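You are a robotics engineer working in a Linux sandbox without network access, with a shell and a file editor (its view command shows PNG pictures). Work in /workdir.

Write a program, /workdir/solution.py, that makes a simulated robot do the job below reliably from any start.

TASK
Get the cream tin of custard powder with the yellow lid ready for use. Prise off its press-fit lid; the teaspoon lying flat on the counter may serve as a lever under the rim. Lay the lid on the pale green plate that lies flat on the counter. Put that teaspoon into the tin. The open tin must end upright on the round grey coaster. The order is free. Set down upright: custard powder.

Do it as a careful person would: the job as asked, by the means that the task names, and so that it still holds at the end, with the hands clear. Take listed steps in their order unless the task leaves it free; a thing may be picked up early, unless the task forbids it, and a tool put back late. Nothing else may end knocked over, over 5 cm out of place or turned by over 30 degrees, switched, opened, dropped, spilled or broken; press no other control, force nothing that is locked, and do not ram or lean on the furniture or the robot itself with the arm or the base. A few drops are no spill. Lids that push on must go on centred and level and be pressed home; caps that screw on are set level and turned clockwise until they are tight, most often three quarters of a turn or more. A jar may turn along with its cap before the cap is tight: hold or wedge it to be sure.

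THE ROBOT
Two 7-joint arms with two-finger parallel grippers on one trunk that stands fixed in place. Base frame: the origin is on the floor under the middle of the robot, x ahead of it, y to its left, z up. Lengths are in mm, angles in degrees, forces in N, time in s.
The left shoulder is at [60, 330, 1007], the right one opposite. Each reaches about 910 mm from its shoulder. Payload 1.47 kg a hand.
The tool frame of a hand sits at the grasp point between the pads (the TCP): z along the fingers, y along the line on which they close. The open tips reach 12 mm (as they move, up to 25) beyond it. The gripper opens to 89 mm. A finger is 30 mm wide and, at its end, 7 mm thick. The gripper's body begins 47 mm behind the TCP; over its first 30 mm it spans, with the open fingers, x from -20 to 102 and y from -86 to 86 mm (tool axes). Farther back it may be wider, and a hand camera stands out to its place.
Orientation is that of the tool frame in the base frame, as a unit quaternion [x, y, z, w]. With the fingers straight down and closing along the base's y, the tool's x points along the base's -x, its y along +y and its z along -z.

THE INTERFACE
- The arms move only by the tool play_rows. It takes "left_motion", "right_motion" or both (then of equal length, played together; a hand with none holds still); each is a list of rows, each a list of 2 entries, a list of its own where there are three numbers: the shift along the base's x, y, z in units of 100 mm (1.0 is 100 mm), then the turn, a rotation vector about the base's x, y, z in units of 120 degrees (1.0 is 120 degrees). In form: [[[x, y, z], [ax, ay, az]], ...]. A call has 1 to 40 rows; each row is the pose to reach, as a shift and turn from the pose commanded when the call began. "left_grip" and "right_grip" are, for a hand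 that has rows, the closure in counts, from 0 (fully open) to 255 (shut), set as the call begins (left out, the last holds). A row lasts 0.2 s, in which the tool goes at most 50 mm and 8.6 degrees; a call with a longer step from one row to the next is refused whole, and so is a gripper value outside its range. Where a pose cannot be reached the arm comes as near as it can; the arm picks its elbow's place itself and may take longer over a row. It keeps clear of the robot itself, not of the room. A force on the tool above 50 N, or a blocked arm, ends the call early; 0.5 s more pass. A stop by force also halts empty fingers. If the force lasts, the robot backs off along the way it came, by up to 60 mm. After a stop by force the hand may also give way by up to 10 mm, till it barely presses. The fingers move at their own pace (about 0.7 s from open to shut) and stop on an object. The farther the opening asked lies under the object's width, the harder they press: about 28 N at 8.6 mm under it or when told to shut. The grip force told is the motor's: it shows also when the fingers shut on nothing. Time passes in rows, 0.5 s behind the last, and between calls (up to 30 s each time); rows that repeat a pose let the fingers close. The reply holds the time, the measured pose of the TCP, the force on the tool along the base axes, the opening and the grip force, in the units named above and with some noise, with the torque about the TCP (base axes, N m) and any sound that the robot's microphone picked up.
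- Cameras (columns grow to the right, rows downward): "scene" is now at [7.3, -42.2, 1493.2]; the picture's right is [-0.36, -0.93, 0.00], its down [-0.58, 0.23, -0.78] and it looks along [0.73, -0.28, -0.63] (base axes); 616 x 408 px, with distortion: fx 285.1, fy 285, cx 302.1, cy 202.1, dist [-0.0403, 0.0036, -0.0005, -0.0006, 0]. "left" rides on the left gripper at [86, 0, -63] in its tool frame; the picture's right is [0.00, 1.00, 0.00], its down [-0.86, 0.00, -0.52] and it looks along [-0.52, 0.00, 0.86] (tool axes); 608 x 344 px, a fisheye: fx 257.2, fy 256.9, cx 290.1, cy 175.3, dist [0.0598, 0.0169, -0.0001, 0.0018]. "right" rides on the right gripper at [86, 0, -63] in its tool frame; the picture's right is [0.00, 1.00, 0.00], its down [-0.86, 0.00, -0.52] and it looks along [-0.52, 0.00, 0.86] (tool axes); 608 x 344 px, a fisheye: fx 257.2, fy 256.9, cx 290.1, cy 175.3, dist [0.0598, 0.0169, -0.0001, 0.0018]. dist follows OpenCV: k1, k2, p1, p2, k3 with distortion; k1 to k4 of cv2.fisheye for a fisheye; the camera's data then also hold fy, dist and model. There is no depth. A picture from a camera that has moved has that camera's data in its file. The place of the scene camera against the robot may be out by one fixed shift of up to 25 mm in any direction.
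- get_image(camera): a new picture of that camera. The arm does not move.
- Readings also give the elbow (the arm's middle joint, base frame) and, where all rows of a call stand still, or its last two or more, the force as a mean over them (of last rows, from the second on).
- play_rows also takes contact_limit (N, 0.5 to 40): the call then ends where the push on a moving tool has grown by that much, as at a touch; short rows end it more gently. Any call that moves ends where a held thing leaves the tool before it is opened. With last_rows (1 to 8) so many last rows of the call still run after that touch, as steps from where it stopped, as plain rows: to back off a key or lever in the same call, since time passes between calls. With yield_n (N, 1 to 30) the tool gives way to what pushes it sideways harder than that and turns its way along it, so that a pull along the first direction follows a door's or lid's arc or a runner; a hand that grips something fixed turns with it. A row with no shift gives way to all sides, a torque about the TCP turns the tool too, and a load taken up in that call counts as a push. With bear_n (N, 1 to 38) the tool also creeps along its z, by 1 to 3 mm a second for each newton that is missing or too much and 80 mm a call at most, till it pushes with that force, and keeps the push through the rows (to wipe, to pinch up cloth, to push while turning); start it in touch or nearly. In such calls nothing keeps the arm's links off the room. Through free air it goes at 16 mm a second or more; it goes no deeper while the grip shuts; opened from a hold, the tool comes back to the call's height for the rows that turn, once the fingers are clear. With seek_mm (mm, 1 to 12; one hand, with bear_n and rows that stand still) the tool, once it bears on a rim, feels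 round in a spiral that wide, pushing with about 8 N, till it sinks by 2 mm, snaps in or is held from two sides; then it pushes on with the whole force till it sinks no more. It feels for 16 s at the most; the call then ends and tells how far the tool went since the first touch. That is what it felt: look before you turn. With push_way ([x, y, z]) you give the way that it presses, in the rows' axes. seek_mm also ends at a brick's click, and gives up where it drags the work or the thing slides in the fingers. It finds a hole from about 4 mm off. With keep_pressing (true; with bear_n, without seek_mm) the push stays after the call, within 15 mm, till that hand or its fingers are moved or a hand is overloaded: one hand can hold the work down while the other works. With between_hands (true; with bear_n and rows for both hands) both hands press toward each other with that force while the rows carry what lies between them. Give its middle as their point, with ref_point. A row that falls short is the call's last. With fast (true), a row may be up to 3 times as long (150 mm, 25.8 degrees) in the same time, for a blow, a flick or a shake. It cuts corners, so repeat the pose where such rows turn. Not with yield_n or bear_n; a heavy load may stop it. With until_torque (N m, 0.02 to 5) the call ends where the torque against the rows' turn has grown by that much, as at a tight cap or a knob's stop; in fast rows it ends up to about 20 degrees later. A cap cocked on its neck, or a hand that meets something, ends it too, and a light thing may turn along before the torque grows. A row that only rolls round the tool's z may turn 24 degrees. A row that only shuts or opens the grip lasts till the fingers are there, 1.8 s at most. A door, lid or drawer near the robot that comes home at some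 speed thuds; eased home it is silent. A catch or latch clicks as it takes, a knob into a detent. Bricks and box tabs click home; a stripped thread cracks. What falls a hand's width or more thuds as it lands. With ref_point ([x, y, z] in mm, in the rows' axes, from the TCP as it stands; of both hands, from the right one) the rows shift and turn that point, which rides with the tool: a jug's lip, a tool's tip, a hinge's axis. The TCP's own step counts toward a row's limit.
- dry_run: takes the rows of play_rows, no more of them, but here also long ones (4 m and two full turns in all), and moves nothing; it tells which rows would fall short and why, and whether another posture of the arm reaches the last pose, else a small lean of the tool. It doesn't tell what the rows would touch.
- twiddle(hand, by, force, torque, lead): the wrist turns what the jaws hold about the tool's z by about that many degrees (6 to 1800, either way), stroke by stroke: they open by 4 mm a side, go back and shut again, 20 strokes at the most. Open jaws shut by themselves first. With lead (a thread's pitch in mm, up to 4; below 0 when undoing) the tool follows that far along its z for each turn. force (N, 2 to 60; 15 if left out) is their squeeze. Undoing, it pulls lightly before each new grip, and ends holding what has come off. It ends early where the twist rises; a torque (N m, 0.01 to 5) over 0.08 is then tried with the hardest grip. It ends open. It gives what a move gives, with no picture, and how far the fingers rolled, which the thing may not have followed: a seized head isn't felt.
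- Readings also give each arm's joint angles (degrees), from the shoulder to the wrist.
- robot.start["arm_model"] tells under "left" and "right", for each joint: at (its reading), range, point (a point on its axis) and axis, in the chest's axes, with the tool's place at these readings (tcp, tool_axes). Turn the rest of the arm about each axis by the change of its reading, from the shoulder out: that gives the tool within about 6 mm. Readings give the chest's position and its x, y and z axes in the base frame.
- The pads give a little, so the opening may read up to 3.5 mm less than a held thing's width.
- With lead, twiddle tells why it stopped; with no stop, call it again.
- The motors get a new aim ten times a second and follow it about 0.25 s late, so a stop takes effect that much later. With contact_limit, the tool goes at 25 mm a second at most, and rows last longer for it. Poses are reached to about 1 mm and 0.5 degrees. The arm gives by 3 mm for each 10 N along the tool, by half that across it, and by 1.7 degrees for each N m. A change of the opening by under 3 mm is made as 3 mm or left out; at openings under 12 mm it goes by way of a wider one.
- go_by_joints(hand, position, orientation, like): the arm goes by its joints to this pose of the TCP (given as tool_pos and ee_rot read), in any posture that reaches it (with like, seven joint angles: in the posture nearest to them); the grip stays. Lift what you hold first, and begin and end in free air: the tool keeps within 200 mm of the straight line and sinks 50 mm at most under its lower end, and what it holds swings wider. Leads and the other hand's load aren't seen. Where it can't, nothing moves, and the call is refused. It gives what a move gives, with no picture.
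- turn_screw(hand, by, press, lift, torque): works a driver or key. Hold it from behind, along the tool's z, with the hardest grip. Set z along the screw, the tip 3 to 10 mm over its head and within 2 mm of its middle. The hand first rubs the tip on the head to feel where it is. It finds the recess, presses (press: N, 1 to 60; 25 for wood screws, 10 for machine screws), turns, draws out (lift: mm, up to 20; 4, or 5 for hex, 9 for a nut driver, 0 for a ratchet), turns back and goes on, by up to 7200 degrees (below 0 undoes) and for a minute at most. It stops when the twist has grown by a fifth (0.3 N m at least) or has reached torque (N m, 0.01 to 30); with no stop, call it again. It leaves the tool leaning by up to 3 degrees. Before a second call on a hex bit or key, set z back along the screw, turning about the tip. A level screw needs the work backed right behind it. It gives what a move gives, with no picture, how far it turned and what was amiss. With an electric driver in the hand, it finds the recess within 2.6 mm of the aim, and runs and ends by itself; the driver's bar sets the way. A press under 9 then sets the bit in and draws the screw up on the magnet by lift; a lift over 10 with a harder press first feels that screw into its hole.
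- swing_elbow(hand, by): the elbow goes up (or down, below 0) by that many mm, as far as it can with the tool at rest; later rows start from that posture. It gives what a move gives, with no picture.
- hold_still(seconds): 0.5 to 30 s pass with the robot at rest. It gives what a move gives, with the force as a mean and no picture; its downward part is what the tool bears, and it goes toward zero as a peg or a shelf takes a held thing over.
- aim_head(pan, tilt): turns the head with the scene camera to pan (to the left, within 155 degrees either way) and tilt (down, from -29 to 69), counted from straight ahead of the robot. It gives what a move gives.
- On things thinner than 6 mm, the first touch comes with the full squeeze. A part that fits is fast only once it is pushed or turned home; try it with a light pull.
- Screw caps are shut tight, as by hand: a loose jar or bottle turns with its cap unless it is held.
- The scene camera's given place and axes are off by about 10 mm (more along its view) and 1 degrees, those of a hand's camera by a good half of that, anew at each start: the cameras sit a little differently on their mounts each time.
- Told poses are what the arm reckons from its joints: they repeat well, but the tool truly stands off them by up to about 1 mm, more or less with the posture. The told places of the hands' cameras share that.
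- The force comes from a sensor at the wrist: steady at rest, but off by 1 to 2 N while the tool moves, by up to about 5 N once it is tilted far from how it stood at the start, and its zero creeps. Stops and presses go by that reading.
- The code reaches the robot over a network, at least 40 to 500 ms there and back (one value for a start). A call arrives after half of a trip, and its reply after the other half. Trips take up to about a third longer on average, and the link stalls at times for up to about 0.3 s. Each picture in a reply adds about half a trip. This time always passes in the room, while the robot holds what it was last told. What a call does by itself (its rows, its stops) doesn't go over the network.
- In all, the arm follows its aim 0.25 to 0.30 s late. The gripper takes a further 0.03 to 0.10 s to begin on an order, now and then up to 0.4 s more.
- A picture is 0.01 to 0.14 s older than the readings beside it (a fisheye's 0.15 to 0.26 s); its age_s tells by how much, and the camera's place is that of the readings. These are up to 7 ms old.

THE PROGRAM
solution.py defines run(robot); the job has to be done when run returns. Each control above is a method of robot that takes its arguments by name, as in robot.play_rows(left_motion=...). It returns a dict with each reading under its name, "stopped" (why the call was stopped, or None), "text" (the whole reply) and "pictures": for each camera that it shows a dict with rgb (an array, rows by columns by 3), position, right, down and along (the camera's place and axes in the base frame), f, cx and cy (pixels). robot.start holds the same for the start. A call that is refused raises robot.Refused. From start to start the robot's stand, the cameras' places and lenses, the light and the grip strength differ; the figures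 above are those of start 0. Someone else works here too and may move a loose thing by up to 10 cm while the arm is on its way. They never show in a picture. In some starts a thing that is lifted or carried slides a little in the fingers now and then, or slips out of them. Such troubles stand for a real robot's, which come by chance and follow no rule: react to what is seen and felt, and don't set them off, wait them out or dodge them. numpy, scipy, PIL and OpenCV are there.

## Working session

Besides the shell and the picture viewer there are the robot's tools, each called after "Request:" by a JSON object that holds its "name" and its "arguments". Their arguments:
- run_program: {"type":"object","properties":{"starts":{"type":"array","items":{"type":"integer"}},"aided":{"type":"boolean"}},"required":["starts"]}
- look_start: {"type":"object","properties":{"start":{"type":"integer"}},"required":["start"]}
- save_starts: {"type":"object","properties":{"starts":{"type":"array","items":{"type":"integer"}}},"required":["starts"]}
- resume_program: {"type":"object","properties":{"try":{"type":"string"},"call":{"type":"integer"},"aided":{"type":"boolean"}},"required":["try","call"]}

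Start 0 reads:
t: 0.0
left_tool_pos: [389.0, 46.2, 1282.2]
left_ee_rot: [0.0, 1.0, 0.0, 0.0]
left_wrist_force: [0.0, 0.0, 0.0]
left_wrist_torque: [0.0, 0.0, 0.0]
left_opening: 88.7
left_grip_force: 0.1
left_joint angles: [35.8, 10.6, 6.7, 48.3, -1.4, 121.1, -138.4]
left_elbow: [141.9, 263.9, 1285.1]
right_tool_pos: [251.4, -198.6, 1316.0]
right_ee_rot: [0.001, 1.0, 0.0, 0.0]
right_wrist_force: [0.0, 0.0, 0.0]
right_wrist_torque: [0.0, 0.0, 0.0]
right_opening: 88.7
right_grip_force: 0.0
right_joint angles: [57.2, -25.0, -11.2, 77.2, -5.9, 127.2, -136.5]
right_elbow: [27.0, -400.0, 1294.0]
chest position: [0.0, -0.1, 1007.2]
chest axes: [[1.0, -0.0002, 0.0], [0.0002, 1.0, 0.0], [0.0, 0.0, 1.0]]
head pan, tilt: [-21.1, 38.7]
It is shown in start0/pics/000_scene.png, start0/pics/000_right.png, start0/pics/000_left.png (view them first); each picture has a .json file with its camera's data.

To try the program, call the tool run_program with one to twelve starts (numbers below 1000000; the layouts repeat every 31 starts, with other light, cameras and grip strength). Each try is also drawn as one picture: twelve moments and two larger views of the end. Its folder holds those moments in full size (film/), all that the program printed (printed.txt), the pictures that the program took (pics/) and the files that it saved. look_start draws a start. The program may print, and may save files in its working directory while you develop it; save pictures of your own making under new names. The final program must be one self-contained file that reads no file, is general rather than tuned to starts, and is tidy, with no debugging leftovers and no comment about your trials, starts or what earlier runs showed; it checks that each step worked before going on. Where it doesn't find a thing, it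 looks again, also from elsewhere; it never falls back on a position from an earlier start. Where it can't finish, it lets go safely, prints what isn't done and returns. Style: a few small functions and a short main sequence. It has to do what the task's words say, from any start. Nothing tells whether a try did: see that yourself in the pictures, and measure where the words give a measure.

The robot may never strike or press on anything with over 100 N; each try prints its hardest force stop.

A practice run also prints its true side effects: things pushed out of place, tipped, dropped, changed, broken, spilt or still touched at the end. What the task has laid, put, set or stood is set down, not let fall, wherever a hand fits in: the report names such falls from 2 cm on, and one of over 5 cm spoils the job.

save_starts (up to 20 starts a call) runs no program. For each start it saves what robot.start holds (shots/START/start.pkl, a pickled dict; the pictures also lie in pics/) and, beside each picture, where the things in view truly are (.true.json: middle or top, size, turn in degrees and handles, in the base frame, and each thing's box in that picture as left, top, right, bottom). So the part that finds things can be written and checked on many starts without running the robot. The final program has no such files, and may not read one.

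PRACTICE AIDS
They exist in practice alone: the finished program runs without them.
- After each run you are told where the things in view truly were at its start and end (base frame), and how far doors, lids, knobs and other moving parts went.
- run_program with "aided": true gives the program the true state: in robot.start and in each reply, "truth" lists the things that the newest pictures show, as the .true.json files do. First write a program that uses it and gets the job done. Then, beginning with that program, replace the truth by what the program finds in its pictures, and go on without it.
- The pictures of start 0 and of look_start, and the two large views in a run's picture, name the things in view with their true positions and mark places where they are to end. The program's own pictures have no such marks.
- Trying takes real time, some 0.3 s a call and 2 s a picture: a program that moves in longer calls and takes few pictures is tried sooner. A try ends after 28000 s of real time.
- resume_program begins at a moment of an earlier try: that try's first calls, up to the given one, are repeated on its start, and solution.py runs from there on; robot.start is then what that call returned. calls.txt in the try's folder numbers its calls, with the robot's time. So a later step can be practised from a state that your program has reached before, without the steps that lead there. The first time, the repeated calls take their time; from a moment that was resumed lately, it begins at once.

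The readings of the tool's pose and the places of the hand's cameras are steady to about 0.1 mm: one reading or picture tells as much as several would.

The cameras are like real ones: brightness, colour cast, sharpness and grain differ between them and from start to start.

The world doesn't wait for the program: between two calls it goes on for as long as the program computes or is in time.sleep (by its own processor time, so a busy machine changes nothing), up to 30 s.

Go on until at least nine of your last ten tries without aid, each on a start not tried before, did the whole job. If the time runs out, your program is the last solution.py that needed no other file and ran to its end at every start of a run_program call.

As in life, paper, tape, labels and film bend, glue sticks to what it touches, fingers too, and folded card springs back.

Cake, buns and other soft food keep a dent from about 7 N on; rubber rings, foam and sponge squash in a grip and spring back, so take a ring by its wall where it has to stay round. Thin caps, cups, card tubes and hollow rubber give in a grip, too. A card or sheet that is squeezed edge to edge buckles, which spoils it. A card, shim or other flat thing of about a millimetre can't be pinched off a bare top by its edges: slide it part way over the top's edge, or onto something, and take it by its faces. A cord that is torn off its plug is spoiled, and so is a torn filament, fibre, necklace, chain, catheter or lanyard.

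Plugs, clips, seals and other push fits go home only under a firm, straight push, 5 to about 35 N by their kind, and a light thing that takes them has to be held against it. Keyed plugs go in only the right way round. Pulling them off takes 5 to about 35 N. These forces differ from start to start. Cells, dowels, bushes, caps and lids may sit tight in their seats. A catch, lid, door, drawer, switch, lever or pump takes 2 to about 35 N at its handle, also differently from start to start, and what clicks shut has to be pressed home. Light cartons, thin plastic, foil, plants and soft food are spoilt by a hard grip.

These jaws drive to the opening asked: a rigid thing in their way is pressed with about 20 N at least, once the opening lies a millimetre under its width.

```bash
cd /workdir; ls -laR . | head -50; cat start0/pics/*.json
```

```text
.:
total 16
drwxr-xr-x  4 agent agent 4096 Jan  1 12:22 .
drwxr-xr-x 22 root  root  4096 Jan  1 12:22 ..
drwxr-xr-x  2 agent agent 4096 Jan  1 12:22 pics
drwxr-xr-x  3 agent agent 4096 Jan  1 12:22 start0

./pics:
total 8
drwxr-xr-x 2 agent agent 4096 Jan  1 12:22 .
drwxr-xr-x 4 agent agent 4096 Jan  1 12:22 ..

./start0:
total 12
drwxr-xr-x 3 agent agent 4096 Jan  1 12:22 .
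drwxr-xr-x 4 agent agent 4096 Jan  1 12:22 ..
drwxr-xr-x 2 agent agent 4096 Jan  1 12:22 pics

./start0/pics:
total 1064
drwxr-xr-x 2 agent agent   4096 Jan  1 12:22 .
drwxr-xr-x 3 agent agent   4096 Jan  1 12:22 ..
-rw-r--r-- 1 agent agent    270 Jan  1  1970 000_left.json
-rw-r--r-- 1 agent agent 370351 Jan  1  1970 000_left.png
-rw-r--r-- 1 agent agent    271 Jan  1  1970 000_right.json
-rw-r--r-- 1 agent agent 320502 Jan  1  1970 000_right.png
-rw-r--r-- 1 agent agent    274 Jan  1  1970 000_scene.json
-rw-r--r-- 1 agent agent 370093 Jan  1  1970 000_scene.png
{"position": [302.8, 45.9, 1345.4], "right": [0.0011, 1.0, -0.0004], "down": [0.8565, -0.0007, 0.5162], "along": [0.5162, -0.0009, -0.8565], "f": 257.2, "cx": 290.1, "cy": 175.3, "fy": 256.9, "dist": [0.0598, 0.0169, -0.0001, 0.0018], "model": "fisheye", "age_s": 0.204}{"position": [165.8, -197.5, 1379.9], "right": [0.0015, 1.0, -0.0006], "down": [0.8565, -0.001, 0.5161], "along": [0.5161, -0.0013, -0.8565], "f": 257.2, "cx": 290.1, "cy": 175.3, "fy": 256.9, "dist": [0.0598, 0.0169, -0.0001, 0.0018], "model": "fisheye", "age_s": 0.218}{"position": [7.3, -42.2, 1493.2], "right": [-0.3601, -0.9329, 0.0], "down": [-0.5832, 0.2251, -0.7805], "along": [0.7282, -0.281, -0.6251], "f": 285.1, "cx": 302.1, "cy": 202.1, "fy": 285.0, "dist": [-0.0403, 0.0036, -0.0005, -0.0006, 0], "model": "radial", "age_s": 0.036}
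```

View /workdir/start0/pics/000_scene.png

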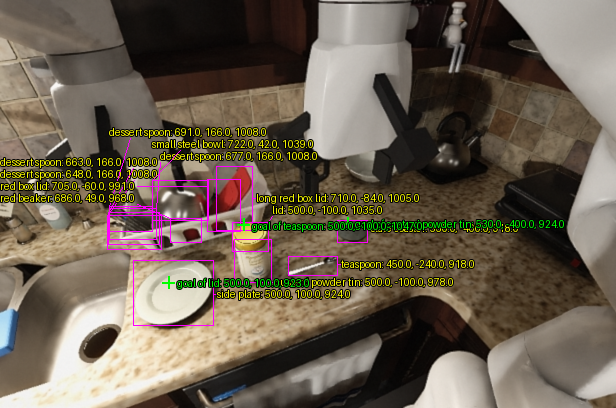

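View /workdir/start0/pics/000_right.png

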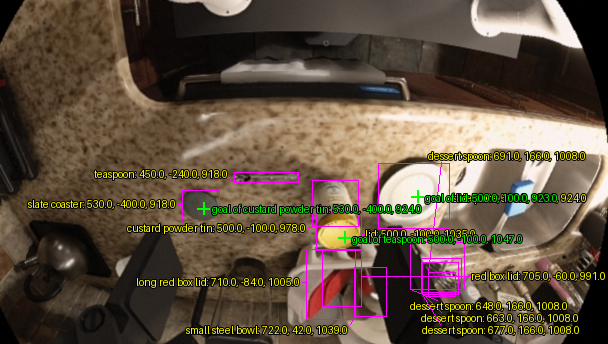

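View /workdir/start0/pics/000_left.png

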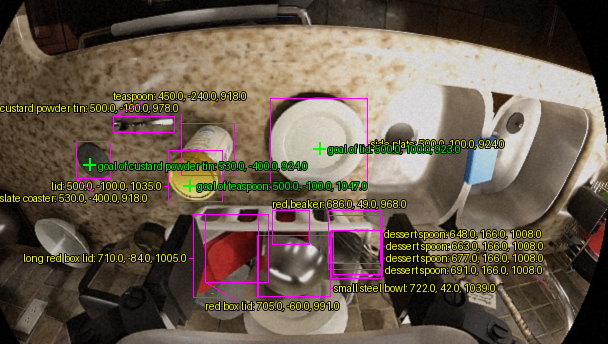

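Request:
{"name": "save_starts", "arguments": {"starts": [0,1,2,3,4,5,6,7,8,9,10,11,12,13,14,15,16,17,18,19]}}

```text
shots/0: start.pkl, pics/000_scene.true.json, pics/000_right.true.json, pics/000_left.true.json
shots/1: start.pkl, pics/000_scene.true.json, pics/000_right.true.json, pics/000_left.true.json
shots/2: start.pkl, pics/000_scene.true.json, pics/000_right.true.json, pics/000_left.true.json
shots/3: start.pkl, pics/000_scene.true.json, pics/000_right.true.json, pics/000_left.true.json
shots/4: start.pkl, pics/000_scene.true.json, pics/000_right.true.json, pics/000_left.true.json
shots/5: start.pkl, pics/000_scene.true.json, pics/000_right.true.json, pics/000_left.true.json
shots/6: start.pkl, pics/000_scene.true.json, pics/000_right.true.json, pics/000_left.true.json
shots/7: start.pkl, pics/000_scene.true.json, pics/000_right.true.json, pics/000_left.true.json
shots/8: start.pkl, pics/000_scene.true.json, pics/000_right.true.json, pics/000_left.true.json
shots/9: start.pkl, pics/000_scene.true.json, pics/000_right.true.json, pics/000_left.true.json
shots/10: start.pkl, pics/000_scene.true.json, pics/000_right.true.json, pics/000_left.true.json
shots/11: start.pkl, pics/000_scene.true.json, pics/000_right.true.json, pics/000_left.true.json
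shots/12: start.pkl, pics/000_scene.true.json, pics/000_right.true.json, pics/000_left.true.json
shots/13: start.pkl, pics/000_scene.true.json, pics/000_right.true.json, pics/000_left.true.json
shots/14: start.pkl, pics/000_scene.true.json, pics/000_right.true.json, pics/000_left.true.json
shots/15: start.pkl, pics/000_scene.true.json, pics/000_right.true.json, pics/000_left.true.json
shots/16: start.pkl, pics/000_scene.true.json, pics/000_right.true.json, pics/000_left.true.json
shots/17: start.pkl, pics/000_scene.true.json, pics/000_right.true.json, pics/000_left.true.json
shots/18: start.pkl, pics/000_scene.true.json, pics/000_right.true.json, pics/000_left.true.json
shots/19: start.pkl, pics/000_scene.true.json, pics/000_right.true.json, pics/000_left.true.json
```

```bash
cd /workdir; ls -R shots | head -40; nproc; python3 -c "import cv2,scipy,numpy;print(cv2.__version__,scipy.__version__,numpy.__version__)"; python3 --version; pip list 2>/dev/null
```

```text
shots:
0
1
10
11
12
13
14
15
16
17
18
19
2
3
4
5
6
7
8
9

shots/0:
pics
start.pkl

shots/0/pics:
000_left.json
000_left.png
000_left.true.json
000_right.json
000_right.png
000_right.true.json
000_scene.json
000_scene.png
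000_scene.true.json

shots/1:
pics
start.pkl
2
4.12.0 1.16.1 2.3.5
Python 3.13.15
```

Request:
{"name": "save_starts", "arguments": {"starts": [20,21,22,23,24,25,26,27,28,29,30]}}

```text
shots/20: start.pkl, pics/000_scene.true.json, pics/000_right.true.json, pics/000_left.true.json
shots/21: start.pkl, pics/000_scene.true.json, pics/000_right.true.json, pics/000_left.true.json
shots/22: start.pkl, pics/000_scene.true.json, pics/000_right.true.json, pics/000_left.true.json
shots/23: start.pkl, pics/000_scene.true.json, pics/000_right.true.json, pics/000_left.true.json
shots/24: start.pkl, pics/000_scene.true.json, pics/000_right.true.json, pics/000_left.true.json
shots/25: start.pkl, pics/000_scene.true.json, pics/000_right.true.json, pics/000_left.true.json
shots/26: start.pkl, pics/000_scene.true.json, pics/000_right.true.json, pics/000_left.true.json
shots/27: start.pkl, pics/000_scene.true.json, pics/000_right.true.json, pics/000_left.true.json
shots/28: start.pkl, pics/000_scene.true.json, pics/000_right.true.json, pics/000_left.true.json
shots/29: start.pkl, pics/000_scene.true.json, pics/000_right.true.json, pics/000_left.true.json
shots/30: start.pkl, pics/000_scene.true.json, pics/000_right.true.json, pics/000_left.true.json
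```

```bash
cd /workdir; cat shots/0/pics/000_scene.true.json; echo; python3 -c "
import pickle
d=pickle.load(open('shots/0/start.pkl','rb'))
for k,v in d.items():
    if k=='pictures':
        for c,p in v.items(): print(c,{a:(b if a!='rgb' else b.shape) for a,b in p.items()})
    else: print(k,repr(v))
"
```

```text
{"time_s": 0.0, "things": [{"name": "custard powder tin", "centre": [500.0, -100.0, 978.0], "size": [78.0, 78.0, 126.0], "yaw": -90.0, "tilt": 0, "foot_top_z": [915.0, 1041.0], "box": [234, 239, 271, 282]}, {"name": "lid", "centre": [500.0, -100.0, 1035.0], "size": [86.0, 86.0, 18.0], "yaw": -90.0, "tilt": 0, "foot_top_z": [1026.0, 1044.0], "box": [232, 222, 268, 251]}, {"name": "side plate", "centre": [500.0, 100.0, 924.0], "size": [180.0, 180.0, 18.0], "yaw": -90.0, "tilt": 0, "foot_top_z": [915.0, 933.0], "box": [133, 260, 213, 325]}, {"name": "slate coaster", "centre": [530.0, -400.0, 918.0], "size": [90.0, 90.0, 6.0], "yaw": -90.0, "tilt": 0, "foot_top_z": [915.0, 921.0], "box": [337, 220, 367, 242]}, {"name": "teaspoon", "centre": [450.0, -240.0, 918.0], "size": [135.0, 24.0, 6.0], "yaw": -90.0, "tilt": 0, "foot_top_z": [915.0, 921.0], "box": [288, 256, 337, 275]}, {"name": "dessert spoon", "centre": [648.0, 166.0, 1008.0], "size": [165.0, 29.0, 7.0], "yaw": 92.0, "tilt": 93, "foot_top_z": [928.0, 1088.0], "box": [107, 215, 161, 249]}, {"name": "dessert spoon", "centre": [663.0, 166.0, 1008.0], "size": [165.0, 29.0, 7.0], "yaw": 93.0, "tilt": 94, "foot_top_z": [928.0, 1088.0], "box": [108, 212, 159, 244]}, {"name": "dessert spoon", "centre": [677.0, 166.0, 1008.0], "size": [165.0, 29.0, 7.0], "yaw": 93.0, "tilt": 96, "foot_top_z": [928.0, 1088.0], "box": [109, 208, 156, 239]}, {"name": "small steel bowl", "centre": [722.0, 42.0, 1039.0], "size": [148.0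, 141.0, 71.0], "yaw": -67.0, "tilt": 157, "foot_top_z": [978.0, 1101.0], "box": [152, 180, 208, 220]}, {"name": "dessert spoon", "centre": [691.0, 166.0, 1008.0], "size": [165.0, 29.0, 7.0], "yaw": 94.0, "tilt": 98, "foot_top_z": [927.0, 1088.0], "box": [109, 206, 152, 231]}, {"name": "red beaker", "centre": [686.0, 49.0, 968.0], "size": [80.0, 80.0, 70.0], "yaw": -92.0, "tilt": 180, "foot_top_z": [933.0, 1003.0], "box": [170, 218, 201, 242]}, {"name": "red box lid", "centre": [705.0, -60.0, 991.0], "size": [150.0, 110.0, 8.0], "yaw": -90.0, "tilt": 47, "foot_top_z": [933.0, 1049.0], "box": [207, 179, 240, 231]}, {"name": "long red box lid", "centre": [710.0, -84.0, 1005.0], "size": [190.0, 120.0, 8.0], "yaw": -90.0, "tilt": 47, "foot_top_z": [933.0, 1078.0], "box": [216, 166, 252, 230]}]}
stopped None
text 't: 0.0\nleft_tool_pos: [389.0, 46.2, 1282.2]\nleft_ee_rot: [0.0, 1.0, 0.0, 0.0]\nleft_wrist_force: [0.0, 0.0, 0.0]\nleft_wrist_torque: [0.0, 0.0, 0.0]\nleft_opening: 88.7\nleft_grip_force: 0.1\nleft_joint angles: [35.8, 10.6, 6.7, 48.3, -1.4, 121.1, -138.4]\nleft_elbow: [141.9, 263.9, 1285.1]\nright_tool_pos: [251.4, -198.6, 1316.0]\nright_ee_rot: [0.001, 1.0, 0.0, 0.0]\nright_wrist_force: [0.0, 0.0, 0.0]\nright_wrist_torque: [0.0, 0.0, 0.0]\nright_opening: 88.7\nright_grip_force: 0.0\nright_joint angles: [57.2, -25.0, -11.2, 77.2, -5.9, 127.2, -136.5]\nright_elbow: [27.0, -400.0, 1294.0]\nchest position: [0.0, -0.1, 1007.2]\nchest axes: [[1.0, -0.0002, 0.0], [0.0002, 1.0, 0.0], [0.0, 0.0, 1.0]]\nhead pan, tilt: [-21.1, 38.7]'
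t 0.0
left_tool_pos [389.0, 46.2, 1282.2]
left_ee_rot [0.0, 1.0, 0.0, 0.0]
left_wrist_force [0.0, 0.0, 0.0]
left_wrist_torque [0.0, 0.0, 0.0]
left_opening 88.7
left_grip_force 0.1
left_joint angles [35.8, 10.6, 6.7, 48.3, -1.4, 121.1, -138.4]
left_elbow [141.9, 263.9, 1285.1]
right_tool_pos [251.4, -198.6, 1316.0]
right_ee_rot [0.001, 1.0, 0.0, 0.0]
right_wrist_force [0.0, 0.0, 0.0]
right_wrist_torque [0.0, 0.0, 0.0]
right_opening 88.7
right_grip_force 0.0
right_joint angles [57.2, -25.0, -11.2, 77.2, -5.9, 127.2, -136.5]
right_elbow [27.0, -400.0, 1294.0]
chest position [0.0, -0.1, 1007.2]
chest axes [[1.0, -0.0002, 0.0], [0.0002, 1.0, 0.0], [0.0, 0.0, 1.0]]
head pan, tilt [-21.1, 38.7]
scene {'position': array([   7.3,  -42.2, 1493.2]), 'right': array([-0.3601, -0.9329,  0.    ]), 'down': array([-0.5832,  0.2251, -0.7805]), 'along': array([ 0.7282, -0.281 , -0.6251]), 'f': 285.1, 'cx': 302.1, 'cy': 202.1, 'fy': 285.0, 'dist': array([-0.0403,  0.0036, -0.0005, -0.0006,  0.    ]), 'model': 'radial', 'age_s': 0.036, 'rgb': (408, 616, 3)}
right {'position': array([ 165.8, -197.5, 1379.9]), 'right': array([ 1.5e-03,  1.0e+00, -6.0e-04]), 'down': array([ 0.8565, -0.001 ,  0.5161]), 'along': array([ 0.5161, -0.0013, -0.8565]), 'f': 257.2, 'cx': 290.1, 'cy': 175.3, 'fy': 256.9, 'dist': array([ 0.0598,  0.0169, -0.0001,  0.0018]), 'model': 'fisheye', 'age_s': 0.218, 'rgb': (344, 608, 3)}
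left {'position': array([ 302.8,   45.9, 1345.4]), 'right': array([ 1.1e-03,  1.0e+00, -4.0e-04]), 'down': array([ 8.565e-01, -7.000e-04,  5.162e-01]), 'along': array([ 0.5162, -0.0009, -0.8565]), 'f': 257.2, 'cx': 290.1, 'cy': 175.3, 'fy': 256.9, 'dist': array([ 0.0598,  0.0169, -0.0001,  0.0018]), 'model': 'fisheye', 'age_s': 0.204, 'rgb': (344, 608, 3)}
arm_model {'left': {'at': [35.8, 10.59, 6.72, 48.34, -1.45, 121.13, -138.36], 'range': [[-175.0, 175.0], [-116.0, 118.0], [-175.0, 175.0], [-3.0, 181.0], [-175.0, 175.0], [-95.0, 178.0], [-175.0, 175.0]], 'point': [[60.0, 330.0, 0.0], [60.0, 330.0, 0.0], [103.7, 298.5, 288.0], [141.7, 263.5, 278.4], [332.1, 96.7, 521.8], [332.1, 96.7, 521.8], [388.8, 46.2, 424.8]], 'axis': [[0.0, 0.0, -1.0], [0.5849, 0.8111, 0.0], [-0.1491, 0.1075, -0.983], [0.6742, 0.7382, -0.0215], [-0.6395, 0.569, -0.517], [0.6647, 0.7471, 0.0001], [-0.0001, -0.0001, 1.0]], 'slides': [False, False, False, False, False, False, False], 'tcp': [388.8, 46.2, 275.0], 'tool_axes': [[-1.0, 0.0003, -0.0001], [0.0003, 1.0, 0.0001], [0.0001, 0.0001, -1.0]]}, 'right': {'at': [57.24, -25.02, -11.21, 77.23, -5.94, 127.23, -136.5], 'range': [[-175.0, 175.0], [-116.0, 118.0], [-175.0, 175.0], [-3.0, 181.0], [-175.0, 175.0], [-95.0, 178.0], [-175.0, 175.0]], 'point': [[60.0, -330.0, 0.0], [60.0, -330.0, 0.0], [-7.0, -434.2, 265.5], [26.8, -400.5, 287.3], [196.4, -250.7, 555.9], [196.4, -250.7, 555.9], [251.5, -198.5, 458.8]], 'axis': [[0.0, 0.0, 1.0], [-0.8409, 0.5411, 0.0], [-0.2288, -0.3556, 0.9062], [-0.7296, 0.6789, 0.0822], [0.5779, 0.5478, 0.6049], [-0.6878, 0.7259, -0.0002], [0.0, -0.0003, -1.0]], 'slides': [False, False, False, False, False, False, False], 'tcp': [251.6, -198.5, 309.0], 'tool_axes': [[-1.0, 0.0008, 0.0], [0.0008, 1.0, -0.0003], [0.0, -0.0003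, -1.0]]}}
```

```bash
cd /workdir; python3 -c "
import json,pickle
for s in range(31):
    T={}
    for c in ['scene','left','right']:
        try:
            for t in json.load(open(f'shots/{s}/pics/000_{c}.true.json'))['things']:
                T.setdefault(t['name'],t)
        except Exception as e: print(e)
    d=pickle.load(open(f'shots/{s}/start.pkl','rb'))
    print(s,'L',d['left_tool_pos'],'R',d['right_tool_pos'],d['head pan, tilt'],d['chest position'])
    for n in T:
        if n in ('custard powder tin','lid','side plate','slate coaster','teaspoon'):
            t=T[n]; print('    ',n,t['centre'],t['size'],t['yaw'],t['foot_top_z'])
    print('     others',[(n,T[n]['centre'][:2]) for n in T if n not in ('custard powder tin','lid','side plate','slate coaster','teaspoon')])
"
```

```text
0 L [389.0, 46.2, 1282.2] R [251.4, -198.6, 1316.0] [-21.1, 38.7] [0.0, -0.1, 1007.2]
     custard powder tin [500.0, -100.0, 978.0] [78.0, 78.0, 126.0] -90.0 [915.0, 1041.0]
     lid [500.0, -100.0, 1035.0] [86.0, 86.0, 18.0] -90.0 [1026.0, 1044.0]
     side plate [500.0, 100.0, 924.0] [180.0, 180.0, 18.0] -90.0 [915.0, 933.0]
     slate coaster [530.0, -400.0, 918.0] [90.0, 90.0, 6.0] -90.0 [915.0, 921.0]
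     teaspoon [450.0, -240.0, 918.0] [135.0, 24.0, 6.0] -90.0 [915.0, 921.0]
     others [('dessert spoon', [648.0, 166.0]), ('small steel bowl', [722.0, 42.0]), ('red beaker', [686.0, 49.0]), ('red box lid', [705.0, -60.0]), ('long red box lid', [710.0, -84.0])]
1 L [461.2, 41.0, 1232.1] R [296.6, -255.7, 1263.1] [-15.9, 35.7] [0.0, 0.1, 1007.2]
     custard powder tin [550.0, -100.0, 978.0] [78.0, 78.0, 126.0] -90.0 [915.0, 1041.0]
     lid [550.0, -100.0, 1035.0] [86.0, 86.0, 18.0] -90.0 [1026.0, 1044.0]
     side plate [550.0, 100.0, 924.0] [180.0, 180.0, 18.0] -90.0 [915.0, 933.0]
     slate coaster [580.0, -400.0, 918.0] [90.0, 90.0, 6.0] -90.0 [915.0, 921.0]
     teaspoon [500.0, -240.0, 918.0] [135.0, 24.0, 6.0] -90.0 [915.0, 921.0]
     others [('dessert spoon', [698.0, 166.0]), ('small steel bowl', [772.0, 42.0]), ('red beaker', [736.0, 49.0]), ('red box lid', [755.0, -60.0]), ('long red box lid', [760.0, -84.0]), ('frosted food box', [760.0, -128.0]), ('cream plate', [839.0, 52.0]), ('white dish rack', [800.0, 0.0])]
2 L [315.6, 57.3, 1276.0] R [337.4, -199.3, 1279.9] [-16.5, 53.9] [0.2, 0.1, 1007.0]
     custard powder tin [500.0, -50.0, 978.0] [78.0, 78.0, 126.0] -90.0 [915.0, 1041.0]
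     lid [500.0, -50.0, 1035.0] [86.0, 86.0, 18.0] -90.0 [1026.0, 1044.0]
     side plate [500.0, 150.0, 924.0] [180.0, 180.0, 18.0] -90.0 [915.0, 933.0]
     slate coaster [530.0, -350.0, 918.0] [90.0, 90.0, 6.0] -90.0 [915.0, 921.0]
     teaspoon [450.0, -190.0, 918.0] [135.0, 24.0, 6.0] -90.0 [915.0, 921.0]
     others [('blender lid', [760.0, -255.0]), ('dessert spoon', [648.0, 216.0])]
3 L [461.4, 31.8, 1232.5] R [271.9, -169.5, 1299.4] [-1.7, 37.7] [0.2, 0.0, 1007.0]
     custard powder tin [500.0, -100.0, 978.0] [78.0, 78.0, 126.0] -90.0 [915.0, 1041.0]
     lid [500.0, -100.0, 1035.0] [86.0, 86.0, 18.0] -90.0 [1026.0, 1044.0]
     side plate [500.0, 100.0, 924.0] [180.0, 180.0, 18.0] -90.0 [915.0, 933.0]
     slate coaster [530.0, -400.0, 918.0] [90.0, 90.0, 6.0] -90.0 [915.0, 921.0]
     teaspoon [450.0, -240.0, 918.0] [135.0, 24.0, 6.0] -90.0 [915.0, 921.0]
     others [('dessert spoon', [648.0, 166.0]), ('small steel bowl', [722.0, 42.0]), ('red beaker', [686.0, 49.0]), ('red box lid', [705.0, -60.0]), ('long red box lid', [710.0, -84.0]), ('frosted food box', [710.0, -128.0]), ('cream plate', [789.0, 52.0]), ('white dish rack', [750.0, 0.0])]
4 L [316.4, 50.3, 1231.5] R [312.9, -236.6, 1232.2] [-0.1, 32.5] [0.1, 0.0, 1006.9]
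     custard powder tin [550.0, -100.0, 978.0] [78.0, 78.0, 126.0] -90.0 [915.0, 1041.0]
     lid [550.0, -100.0, 1035.0] [86.0, 86.0, 18.0] -90.0 [1026.0, 1044.0]
     side plate [550.0, 100.0, 924.0] [180.0, 180.0, 18.0] -90.0 [915.0, 933.0]
     slate coaster [580.0, -400.0, 918.0] [90.0, 90.0, 6.0] -90.0 [915.0, 921.0]
     teaspoon [500.0, -240.0, 918.0] [135.0, 24.0, 6.0] -90.0 [915.0, 921.0]
     others [('dishwasher power button', [352.0, -280.0]), ('dishwasher start button', [352.0, -320.0])]
5 L [312.6, 71.8, 1231.9] R [331.8, -208.1, 1270.8] [-14.4, 55.9] [-0.0, 0.1, 1006.9]
     custard powder tin [500.0, -50.0, 978.0] [78.0, 78.0, 126.0] -90.0 [915.0, 1041.0]
     lid [500.0, -50.0, 1035.0] [86.0, 86.0, 18.0] -90.0 [1026.0, 1044.0]
     side plate [500.0, 150.0, 924.0] [180.0, 180.0, 18.0] -90.0 [915.0, 933.0]
     slate coaster [530.0, -350.0, 918.0] [90.0, 90.0, 6.0] -90.0 [915.0, 921.0]
     teaspoon [450.0, -190.0, 918.0] [135.0, 24.0, 6.0] -90.0 [915.0, 921.0]
     others [('dessert spoon', [648.0, 216.0]), ('blender lid', [760.0, -255.0])]
6 L [459.7, 51.2, 1231.8] R [259.7, -188.9, 1321.5] [-18.3, 44.4] [-0.1, 0.0, 1006.9]
     custard powder tin [500.0, -100.0, 978.0] [78.0, 78.0, 126.0] -90.0 [915.0, 1041.0]
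     lid [500.0, -100.0, 1035.0] [86.0, 86.0, 18.0] -90.0 [1026.0, 1044.0]
     side plate [500.0, 100.0, 924.0] [180.0, 180.0, 18.0] -90.0 [915.0, 933.0]
     slate coaster [530.0, -400.0, 918.0] [90.0, 90.0, 6.0] -90.0 [915.0, 921.0]
     teaspoon [450.0, -240.0, 918.0] [135.0, 24.0, 6.0] -90.0 [915.0, 921.0]
     others [('dessert spoon', [648.0, 166.0]), ('small steel bowl', [722.0, 42.0]), ('red beaker', [686.0, 49.0]), ('red box lid', [705.0, -60.0]), ('long red box lid', [710.0, -84.0]), ('cream plate', [789.0, 52.0]), ('frosted food box', [710.0, -128.0]), ('white dish rack', [750.0, 0.0])]
7 L [458.8, 59.9, 1231.8] R [331.4, -209.1, 1232.1] [-11.6, 46.3] [0.0, 0.0, 1007.0]
     custard powder tin [550.0, -100.0, 978.0] [78.0, 78.0, 126.0] -90.0 [915.0, 1041.0]
     lid [550.0, -100.0, 1035.0] [86.0, 86.0, 18.0] -90.0 [1026.0, 1044.0]
     side plate [550.0, 100.0, 924.0] [180.0, 180.0, 18.0] -90.0 [915.0, 933.0]
     slate coaster [580.0, -400.0, 918.0] [90.0, 90.0, 6.0] -90.0 [915.0, 921.0]
     teaspoon [500.0, -240.0, 918.0] [135.0, 24.0, 6.0] -90.0 [915.0, 921.0]
     others [('dessert spoon', [698.0, 166.0]), ('small steel bowl', [772.0, 42.0]), ('red beaker', [736.0, 49.0]), ('dishwasher power button', [352.0, -280.0]), ('red box lid', [755.0, -60.0]), ('long red box lid', [760.0, -84.0]), ('frosted food box', [760.0, -128.0]), ('cream plate', [839.0, 52.0])]
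8 L [308.8, 87.2, 1284.9] R [349.9, -175.6, 1253.0] [4.1, 46.8] [-0.0, 0.1, 1007.0]
     custard powder tin [500.0, -50.0, 978.0] [78.0, 78.0, 126.0] -90.0 [915.0, 1041.0]
     lid [500.0, -50.0, 1035.0] [86.0, 86.0, 18.0] -90.0 [1026.0, 1044.0]
     side plate [500.0, 150.0, 924.0] [180.0, 180.0, 18.0] -90.0 [915.0, 933.0]
     slate coaster [530.0, -350.0, 918.0] [90.0, 90.0, 6.0] -90.0 [915.0, 921.0]
     teaspoon [450.0, -190.0, 918.0] [135.0, 24.0, 6.0] -90.0 [915.0, 921.0]
     others [('dishwasher power button', [303.0, -230.0]), ('dishwasher start button', [303.0, -270.0]), ('blender lid', [760.0, -255.0]), ('dessert spoon', [648.0, 216.0]), ('frosted food box', [710.0, -78.0])]
9 L [315.2, 58.7, 1259.9] R [307.1, -243.1, 1255.5] [-1.2, 49.4] [-0.1, 0.1, 1007.1]
     custard powder tin [500.0, -100.0, 978.0] [78.0, 78.0, 126.0] -90.0 [915.0, 1041.0]
     lid [500.0, -100.0, 1035.0] [86.0, 86.0, 18.0] -90.0 [1026.0, 1044.0]
     side plate [500.0, 100.0, 924.0] [180.0, 180.0, 18.0] -90.0 [915.0, 933.0]
     slate coaster [530.0, -400.0, 918.0] [90.0, 90.0, 6.0] -90.0 [915.0, 921.0]
     teaspoon [450.0, -240.0, 918.0] [135.0, 24.0, 6.0] -90.0 [915.0, 921.0]
     others [('dishwasher power button', [303.0, -280.0]), ('dishwasher start button', [303.0, -320.0]), ('dessert spoon', [648.0, 166.0])]
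10 L [378.3, 102.4, 1231.3] R [330.7, -210.4, 1264.7] [-12.5, 48.8] [-0.1, -0.1, 1007.0]
     custard powder tin [550.0, -100.0, 978.0] [78.0, 78.0, 126.0] -90.0 [915.0, 1041.0]
     lid [550.0, -100.0, 1035.0] [86.0, 86.0, 18.0] -90.0 [1026.0, 1044.0]
     side plate [550.0, 100.0, 924.0] [180.0, 180.0, 18.0] -90.0 [915.0, 933.0]
     slate coaster [580.0, -400.0, 918.0] [90.0, 90.0, 6.0] -90.0 [915.0, 921.0]
     teaspoon [500.0, -240.0, 918.0] [135.0, 24.0, 6.0] -90.0 [915.0, 921.0]
     others [('dessert spoon', [698.0, 166.0]), ('small steel bowl', [772.0, 42.0]), ('red beaker', [736.0, 49.0])]
11 L [312.4, 71.7, 1231.8] R [337.0, -199.8, 1231.4] [-16.0, 47.4] [-0.1, -0.1, 1007.0]
     custard powder tin [500.0, -50.0, 978.0] [78.0, 78.0, 126.0] -90.0 [915.0, 1041.0]
     lid [500.0, -50.0, 1035.0] [86.0, 86.0, 18.0] -90.0 [1026.0, 1044.0]
     side plate [500.0, 150.0, 924.0] [180.0, 180.0, 18.0] -90.0 [915.0, 933.0]
     slate coaster [530.0, -350.0, 918.0] [90.0, 90.0, 6.0] -90.0 [915.0, 921.0]
     teaspoon [450.0, -190.0, 918.0] [135.0, 24.0, 6.0] -90.0 [915.0, 921.0]
     others [('dishwasher start button', [302.0, -270.0]), ('dessert spoon', [648.0, 216.0]), ('blender lid', [760.0, -255.0])]
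12 L [380.2, 94.1, 1231.9] R [312.1, -237.3, 1288.7] [-11.5, 44.7] [0.0, -0.0, 1007.1]
     custard powder tin [550.0, -100.0, 978.0] [78.0, 78.0, 126.0] -90.0 [915.0, 1041.0]
     lid [550.0, -100.0, 1035.0] [86.0, 86.0, 18.0] -90.0 [1026.0, 1044.0]
     side plate [550.0, 100.0, 924.0] [180.0, 180.0, 18.0] -90.0 [915.0, 933.0]
     slate coaster [580.0, -400.0, 918.0] [90.0, 90.0, 6.0] -90.0 [915.0, 921.0]
     teaspoon [500.0, -240.0, 918.0] [135.0, 24.0, 6.0] -90.0 [915.0, 921.0]
     others [('dessert spoon', [698.0, 166.0]), ('small steel bowl', [772.0, 42.0]), ('dishwasher power button', [352.0, -280.0]), ('red beaker', [736.0, 49.0]), ('dishwasher start button', [352.0, -320.0])]
13 L [312.5, 70.3, 1254.5] R [345.9, -182.8, 1257.1] [1.3, 49.8] [-0.1, 0.0, 1006.9]
     custard powder tin [500.0, -50.0, 978.0] [78.0, 78.0, 126.0] -90.0 [915.0, 1041.0]
     lid [500.0, -50.0, 1035.0] [86.0, 86.0, 18.0] -90.0 [1026.0, 1044.0]
     side plate [500.0, 150.0, 924.0] [180.0, 180.0, 18.0] -90.0 [915.0, 933.0]
     slate coaster [530.0, -350.0, 918.0] [90.0, 90.0, 6.0] -90.0 [915.0, 921.0]
     teaspoon [450.0, -190.0, 918.0] [135.0, 24.0, 6.0] -90.0 [915.0, 921.0]
     others [('blender lid', [760.0, -255.0]), ('dessert spoon', [648.0, 216.0])]
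14 L [381.1, 88.1, 1232.2] R [343.8, -187.4, 1231.6] [-8.3, 52.7] [0.1, 0.1, 1007.0]
     custard powder tin [500.0, -50.0, 978.0] [78.0, 78.0, 126.0] -90.0 [915.0, 1041.0]
     lid [500.0, -50.0, 1035.0] [86.0, 86.0, 18.0] -90.0 [1026.0, 1044.0]
     side plate [500.0, 150.0, 924.0] [180.0, 180.0, 18.0] -90.0 [915.0, 933.0]
     slate coaster [530.0, -350.0, 918.0] [90.0, 90.0, 6.0] -90.0 [915.0, 921.0]
     teaspoon [450.0, -190.0, 918.0] [135.0, 24.0, 6.0] -90.0 [915.0, 921.0]
     others [('dessert spoon', [648.0, 216.0]), ('dishwasher power button', [302.0, -230.0]), ('small steel bowl', [722.0, 92.0]), ('dishwasher start button', [302.0, -270.0]), ('red beaker', [686.0, 99.0]), ('red box lid', [705.0, -10.0]), ('long red box lid', [710.0, -34.0]), ('blender lid', [760.0, -255.0])]
15 L [315.5, 56.1, 1232.8] R [274.3, -165.6, 1285.8] [-3.2, 40.3] [-0.0, 0.1, 1007.1]
     custard powder tin [500.0, -50.0, 978.0] [78.0, 78.0, 126.0] -90.0 [915.0, 1041.0]
     lid [500.0, -50.0, 1035.0] [86.0, 86.0, 18.0] -90.0 [1026.0, 1044.0]
     side plate [500.0, 150.0, 924.0] [180.0, 180.0, 18.0] -90.0 [915.0, 933.0]
     slate coaster [530.0, -350.0, 918.0] [90.0, 90.0, 6.0] -90.0 [915.0, 921.0]
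     teaspoon [450.0, -190.0, 918.0] [135.0, 24.0, 6.0] -90.0 [915.0, 921.0]
     others [('dessert spoon', [648.0, 216.0]), ('dishwasher power button', [302.0, -230.0]), ('dishwasher start button', [302.0, -270.0]), ('small steel bowl', [722.0, 92.0])]
16 L [307.0, 92.2, 1299.4] R [271.1, -171.4, 1298.8] [-12.9, 55.6] [-0.0, 0.1, 1007.1]
     custard powder tin [500.0, -50.0, 978.0] [78.0, 78.0, 126.0] -90.0 [915.0, 1041.0]
     lid [500.0, -50.0, 1035.0] [86.0, 86.0, 18.0] -90.0 [1026.0, 1044.0]
     side plate [500.0, 150.0, 924.0] [180.0, 180.0, 18.0] -90.0 [915.0, 933.0]
     slate coaster [530.0, -350.0, 918.0] [90.0, 90.0, 6.0] -90.0 [915.0, 921.0]
     teaspoon [450.0, -190.0, 918.0] [135.0, 24.0, 6.0] -90.0 [915.0, 921.0]
     others []
17 L [316.3, 49.5, 1232.0] R [323.7, -220.1, 1275.5] [-7.2, 39.9] [0.1, 0.1, 1007.0]
     custard powder tin [500.0, -50.0, 978.0] [78.0, 78.0, 126.0] -90.0 [915.0, 1041.0]
     lid [500.0, -50.0, 1035.0] [86.0, 86.0, 18.0] -90.0 [1026.0, 1044.0]
     side plate [500.0, 150.0, 924.0] [180.0, 180.0, 18.0] -90.0 [915.0, 933.0]
     slate coaster [530.0, -350.0, 918.0] [90.0, 90.0, 6.0] -90.0 [915.0, 921.0]
     teaspoon [450.0, -190.0, 918.0] [135.0, 24.0, 6.0] -90.0 [915.0, 921.0]
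     others [('dessert spoon', [648.0, 216.0]), ('small steel bowl', [722.0, 92.0])]
18 L [379.0, 98.3, 1232.1] R [283.0, -149.8, 1286.7] [-1.9, 51.5] [0.1, 0.0, 1007.2]
     custard powder tin [500.0, -50.0, 978.0] [78.0, 78.0, 126.0] -90.0 [915.0, 1041.0]
     lid [500.0, -50.0, 1035.0] [86.0, 86.0, 18.0] -90.0 [1026.0, 1044.0]
     side plate [500.0, 150.0, 924.0] [180.0, 180.0, 18.0] -90.0 [915.0, 933.0]
     slate coaster [530.0, -350.0, 918.0] [90.0, 90.0, 6.0] -90.0 [915.0, 921.0]
     teaspoon [450.0, -190.0, 918.0] [135.0, 24.0, 6.0] -90.0 [915.0, 921.0]
     others [('dessert spoon', [648.0, 216.0]), ('small steel bowl', [722.0, 92.0]), ('red beaker', [686.0, 99.0]), ('red box lid', [705.0, -10.0]), ('long red box lid', [710.0, -34.0]), ('frosted food box', [710.0, -78.0])]
19 L [308.3, 85.2, 1255.7] R [315.3, -232.4, 1270.6] [3.1, 36.5] [-0.1, 0.1, 1006.8]
     custard powder tin [500.0, -50.0, 978.0] [78.0, 78.0, 126.0] -90.0 [915.0, 1041.0]
     lid [500.0, -50.0, 1035.0] [86.0, 86.0, 18.0] -90.0 [1026.0, 1044.0]
     side plate [500.0, 150.0, 924.0] [180.0, 180.0, 18.0] -90.0 [915.0, 933.0]
     slate coaster [530.0, -350.0, 918.0] [90.0, 90.0, 6.0] -90.0 [915.0, 921.0]
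     teaspoon [450.0, -190.0, 918.0] [135.0, 24.0, 6.0] -90.0 [915.0, 921.0]
     others [('dishwasher power button', [303.0, -230.0]), ('dishwasher start button', [303.0, -270.0]), ('dessert spoon', [648.0, 216.0])]
20 L [303.5, 103.2, 1267.3] R [278.5, -158.9, 1282.1] [-5.8, 36.8] [-0.3, -0.1, 1007.0]
     custard powder tin [500.0, -50.0, 978.0] [78.0, 78.0, 126.0] -90.0 [915.0, 1041.0]
     lid [500.0, -50.0, 1035.0] [86.0, 86.0, 18.0] -90.0 [1026.0, 1044.0]
     side plate [500.0, 150.0, 924.0] [180.0, 180.0, 18.0] -90.0 [915.0, 933.0]
     slate coaster [530.0, -350.0, 918.0] [90.0, 90.0, 6.0] -90.0 [915.0, 921.0]
     teaspoon [450.0, -190.0, 918.0] [135.0, 24.0, 6.0] -90.0 [915.0, 921.0]
     others [('dishwasher power button', [302.0, -230.0]), ('dessert spoon', [648.0, 216.0]), ('dishwasher start button', [302.0, -270.0])]
21 L [308.1, 87.4, 1253.4] R [271.8, -169.6, 1297.7] [-14.4, 53.9] [0.0, 0.1, 1007.0]
     custard powder tin [500.0, -50.0, 978.0] [78.0, 78.0, 126.0] -90.0 [915.0, 1041.0]
     lid [500.0, -50.0, 1035.0] [86.0, 86.0, 18.0] -90.0 [1026.0, 1044.0]
     side plate [500.0, 150.0, 924.0] [180.0, 180.0, 18.0] -90.0 [915.0, 933.0]
     slate coaster [530.0, -350.0, 918.0] [90.0, 90.0, 6.0] -90.0 [915.0, 921.0]
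     teaspoon [450.0, -190.0, 918.0] [135.0, 24.0, 6.0] -90.0 [915.0, 921.0]
     others [('dessert spoon', [648.0, 216.0]), ('dishwasher power button', [302.0, -230.0])]
22 L [302.9, 103.4, 1303.4] R [259.3, -189.1, 1317.9] [2.4, 50.3] [0.2, 0.1, 1006.9]
     custard powder tin [500.0, -50.0, 978.0] [78.0, 78.0, 126.0] -90.0 [915.0, 1041.0]
     lid [500.0, -50.0, 1035.0] [86.0, 86.0, 18.0] -90.0 [1026.0, 1044.0]
     side plate [500.0, 150.0, 924.0] [180.0, 180.0, 18.0] -90.0 [915.0, 933.0]
     slate coaster [530.0, -350.0, 918.0] [90.0, 90.0, 6.0] -90.0 [915.0, 921.0]
     teaspoon [450.0, -190.0, 918.0] [135.0, 24.0, 6.0] -90.0 [915.0, 921.0]
     others []
23 L [377.6, 104.5, 1231.6] R [282.2, -151.6, 1320.3] [-8.8, 40.2] [-0.0, -0.1, 1007.0]
     custard powder tin [500.0, -50.0, 978.0] [78.0, 78.0, 126.0] -90.0 [915.0, 1041.0]
     lid [500.0, -50.0, 1035.0] [86.0, 86.0, 18.0] -90.0 [1026.0, 1044.0]
     side plate [500.0, 150.0, 924.0] [180.0, 180.0, 18.0] -90.0 [915.0, 933.0]
     slate coaster [530.0, -350.0, 918.0] [90.0, 90.0, 6.0] -90.0 [915.0, 921.0]
     teaspoon [450.0, -190.0, 918.0] [135.0, 24.0, 6.0] -90.0 [915.0, 921.0]
     others [('dessert spoon', [648.0, 216.0]), ('small steel bowl', [722.0, 92.0]), ('red beaker', [686.0, 99.0]), ('red box lid', [705.0, -10.0]), ('long red box lid', [710.0, -34.0]), ('frosted food box', [710.0, -78.0])]
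24 L [378.8, 99.1, 1231.9] R [338.6, -197.2, 1254.5] [7.0, 37.9] [0.1, -0.0, 1007.0]
     custard powder tin [500.0, -50.0, 978.0] [78.0, 78.0, 126.0] -90.0 [915.0, 1041.0]
     lid [500.0, -50.0, 1035.0] [86.0, 86.0, 18.0] -90.0 [1026.0, 1044.0]
     side plate [500.0, 150.0, 924.0] [180.0, 180.0, 18.0] -90.0 [915.0, 933.0]
     slate coaster [530.0, -350.0, 918.0] [90.0, 90.0, 6.0] -90.0 [915.0, 921.0]
     teaspoon [450.0, -190.0, 918.0] [135.0, 24.0, 6.0] -90.0 [915.0, 921.0]
     others [('dessert spoon', [648.0, 216.0]), ('small steel bowl', [722.0, 92.0]), ('red beaker', [686.0, 99.0]), ('red box lid', [705.0, -10.0]), ('long red box lid', [710.0, -34.0]), ('blender lid', [760.0, -255.0]), ('frosted food box', [710.0, -78.0])]
25 L [313.2, 69.1, 1231.6] R [326.6, -216.4, 1281.0] [-6.6, 36.6] [0.1, -0.1, 1006.9]
     custard powder tin [500.0, -50.0, 978.0] [78.0, 78.0, 126.0] -90.0 [915.0, 1041.0]
     lid [500.0, -50.0, 1035.0] [86.0, 86.0, 18.0] -90.0 [1026.0, 1044.0]
     side plate [500.0, 150.0, 924.0] [180.0, 180.0, 18.0] -90.0 [915.0, 933.0]
     slate coaster [530.0, -350.0, 918.0] [90.0, 90.0, 6.0] -90.0 [915.0, 921.0]
     teaspoon [450.0, -190.0, 918.0] [135.0, 24.0, 6.0] -90.0 [915.0, 921.0]
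     others [('dessert spoon', [648.0, 216.0]), ('dishwasher power button', [302.0, -230.0]), ('dishwasher start button', [302.0, -270.0]), ('red pillar candle', [715.0, -355.0])]
26 L [313.5, 67.1, 1284.3] R [339.5, -195.0, 1265.9] [4.8, 43.2] [-0.1, -0.1, 1006.9]
     custard powder tin [500.0, -50.0, 978.0] [78.0, 78.0, 126.0] -90.0 [915.0, 1041.0]
     lid [500.0, -50.0, 1035.0] [86.0, 86.0, 18.0] -90.0 [1026.0, 1044.0]
     side plate [500.0, 150.0, 924.0] [180.0, 180.0, 18.0] -90.0 [915.0, 933.0]
     slate coaster [530.0, -350.0, 918.0] [90.0, 90.0, 6.0] -90.0 [915.0, 921.0]
     teaspoon [450.0, -190.0, 918.0] [135.0, 24.0, 6.0] -90.0 [915.0, 921.0]
     others [('blender lid', [760.0, -255.0])]
27 L [315.0, 61.7, 1232.4] R [329.9, -212.6, 1285.4] [-8.1, 43.5] [-0.1, 0.0, 1006.9]
     custard powder tin [500.0, -50.0, 978.0] [78.0, 78.0, 126.0] -90.0 [915.0, 1041.0]
     lid [500.0, -50.0, 1035.0] [86.0, 86.0, 18.0] -90.0 [1026.0, 1044.0]
     side plate [500.0, 150.0, 924.0] [180.0, 180.0, 18.0] -90.0 [915.0, 933.0]
     slate coaster [530.0, -350.0, 918.0] [90.0, 90.0, 6.0] -90.0 [915.0, 921.0]
     teaspoon [450.0, -190.0, 918.0] [135.0, 24.0, 6.0] -90.0 [915.0, 921.0]
     others [('dessert spoon', [648.0, 216.0]), ('red pillar candle', [715.0, -355.0])]
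28 L [305.7, 95.8, 1280.7] R [319.3, -227.1, 1266.1] [-9.8, 54.4] [-0.1, 0.1, 1006.9]
     custard powder tin [500.0, -50.0, 978.0] [78.0, 78.0, 126.0] -90.0 [915.0, 1041.0]
     lid [500.0, -50.0, 1035.0] [86.0, 86.0, 18.0] -90.0 [1026.0, 1044.0]
     side plate [500.0, 150.0, 924.0] [180.0, 180.0, 18.0] -90.0 [915.0, 933.0]
     slate coaster [530.0, -350.0, 918.0] [90.0, 90.0, 6.0] -90.0 [915.0, 921.0]
     teaspoon [450.0, -190.0, 918.0] [135.0, 24.0, 6.0] -90.0 [915.0, 921.0]
     others [('dishwasher power button', [302.0, -230.0]), ('dishwasher start button', [302.0, -270.0]), ('dessert spoon', [648.0, 216.0])]
29 L [378.9, 98.6, 1232.1] R [278.9, -157.7, 1287.0] [6.1, 39.9] [0.1, 0.0, 1007.2]
     custard powder tin [500.0, -50.0, 978.0] [78.0, 78.0, 126.0] -90.0 [915.0, 1041.0]
     lid [500.0, -50.0, 1035.0] [86.0, 86.0, 18.0] -90.0 [1026.0, 1044.0]
     side plate [500.0, 150.0, 924.0] [180.0, 180.0, 18.0] -90.0 [915.0, 933.0]
     slate coaster [530.0, -350.0, 918.0] [90.0, 90.0, 6.0] -90.0 [915.0, 921.0]
     teaspoon [450.0, -190.0, 918.0] [135.0, 24.0, 6.0] -90.0 [915.0, 921.0]
     others [('dessert spoon', [648.0, 216.0]), ('small steel bowl', [722.0, 92.0]), ('red beaker', [686.0, 99.0]), ('red box lid', [705.0, -10.0]), ('long red box lid', [710.0, -34.0]), ('dishwasher power button', [302.0, -230.0]), ('frosted food box', [710.0, -78.0]), ('dishwasher start button', [302.0, -270.0])]
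30 L [375.7, 110.8, 1232.0] R [347.7, -180.8, 1231.6] [-12.5, 55.7] [0.2, 0.0, 1007.1]
     custard powder tin [500.0, -50.0, 978.0] [78.0, 78.0, 126.0] -90.0 [915.0, 1041.0]
     lid [500.0, -50.0, 1035.0] [86.0, 86.0, 18.0] -90.0 [1026.0, 1044.0]
     side plate [500.0, 150.0, 924.0] [180.0, 180.0, 18.0] -90.0 [915.0, 933.0]
     slate coaster [530.0, -350.0, 918.0] [90.0, 90.0, 6.0] -90.0 [915.0, 921.0]
     teaspoon [450.0, -190.0, 918.0] [135.0, 24.0, 6.0] -90.0 [915.0, 921.0]
     others [('dessert spoon', [648.0, 216.0]), ('small steel bowl', [722.0, 92.0]), ('red beaker', [686.0, 99.0]), ('red box lid', [705.0, -10.0]), ('blender lid', [760.0, -255.0]), ('long red box lid', [710.0, -34.0]), ('frosted food box', [710.0, -78.0])]
```

```bash
cd /workdir; mkdir -p v; python3 -c "
import cv2,numpy as np
ims=[]
for s in [0,4,16,25]:
    ims.append(cv2.imread(f'shots/{s}/pics/000_scene.png'))
cv2.imwrite('v/a.png',cv2.resize(np.vstack([np.hstack(ims[:2]),np.hstack(ims[2:])]),None,fx=1.5,fy=1.5,interpolation=cv2.INTER_CUBIC))
ims=[]
for s in [0,4,16,25]:
    ims.append(np.hstack([cv2.imread(f'shots/{s}/pics/000_left.png'),cv2.imread(f'shots/{s}/pics/000_right.png')]))
cv2.imwrite('v/b.png',cv2.resize(np.vstack(ims),None,fx=1.3,fy=1.3,interpolation=cv2.INTER_CUBIC))
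"
```

```text
(no output)
```

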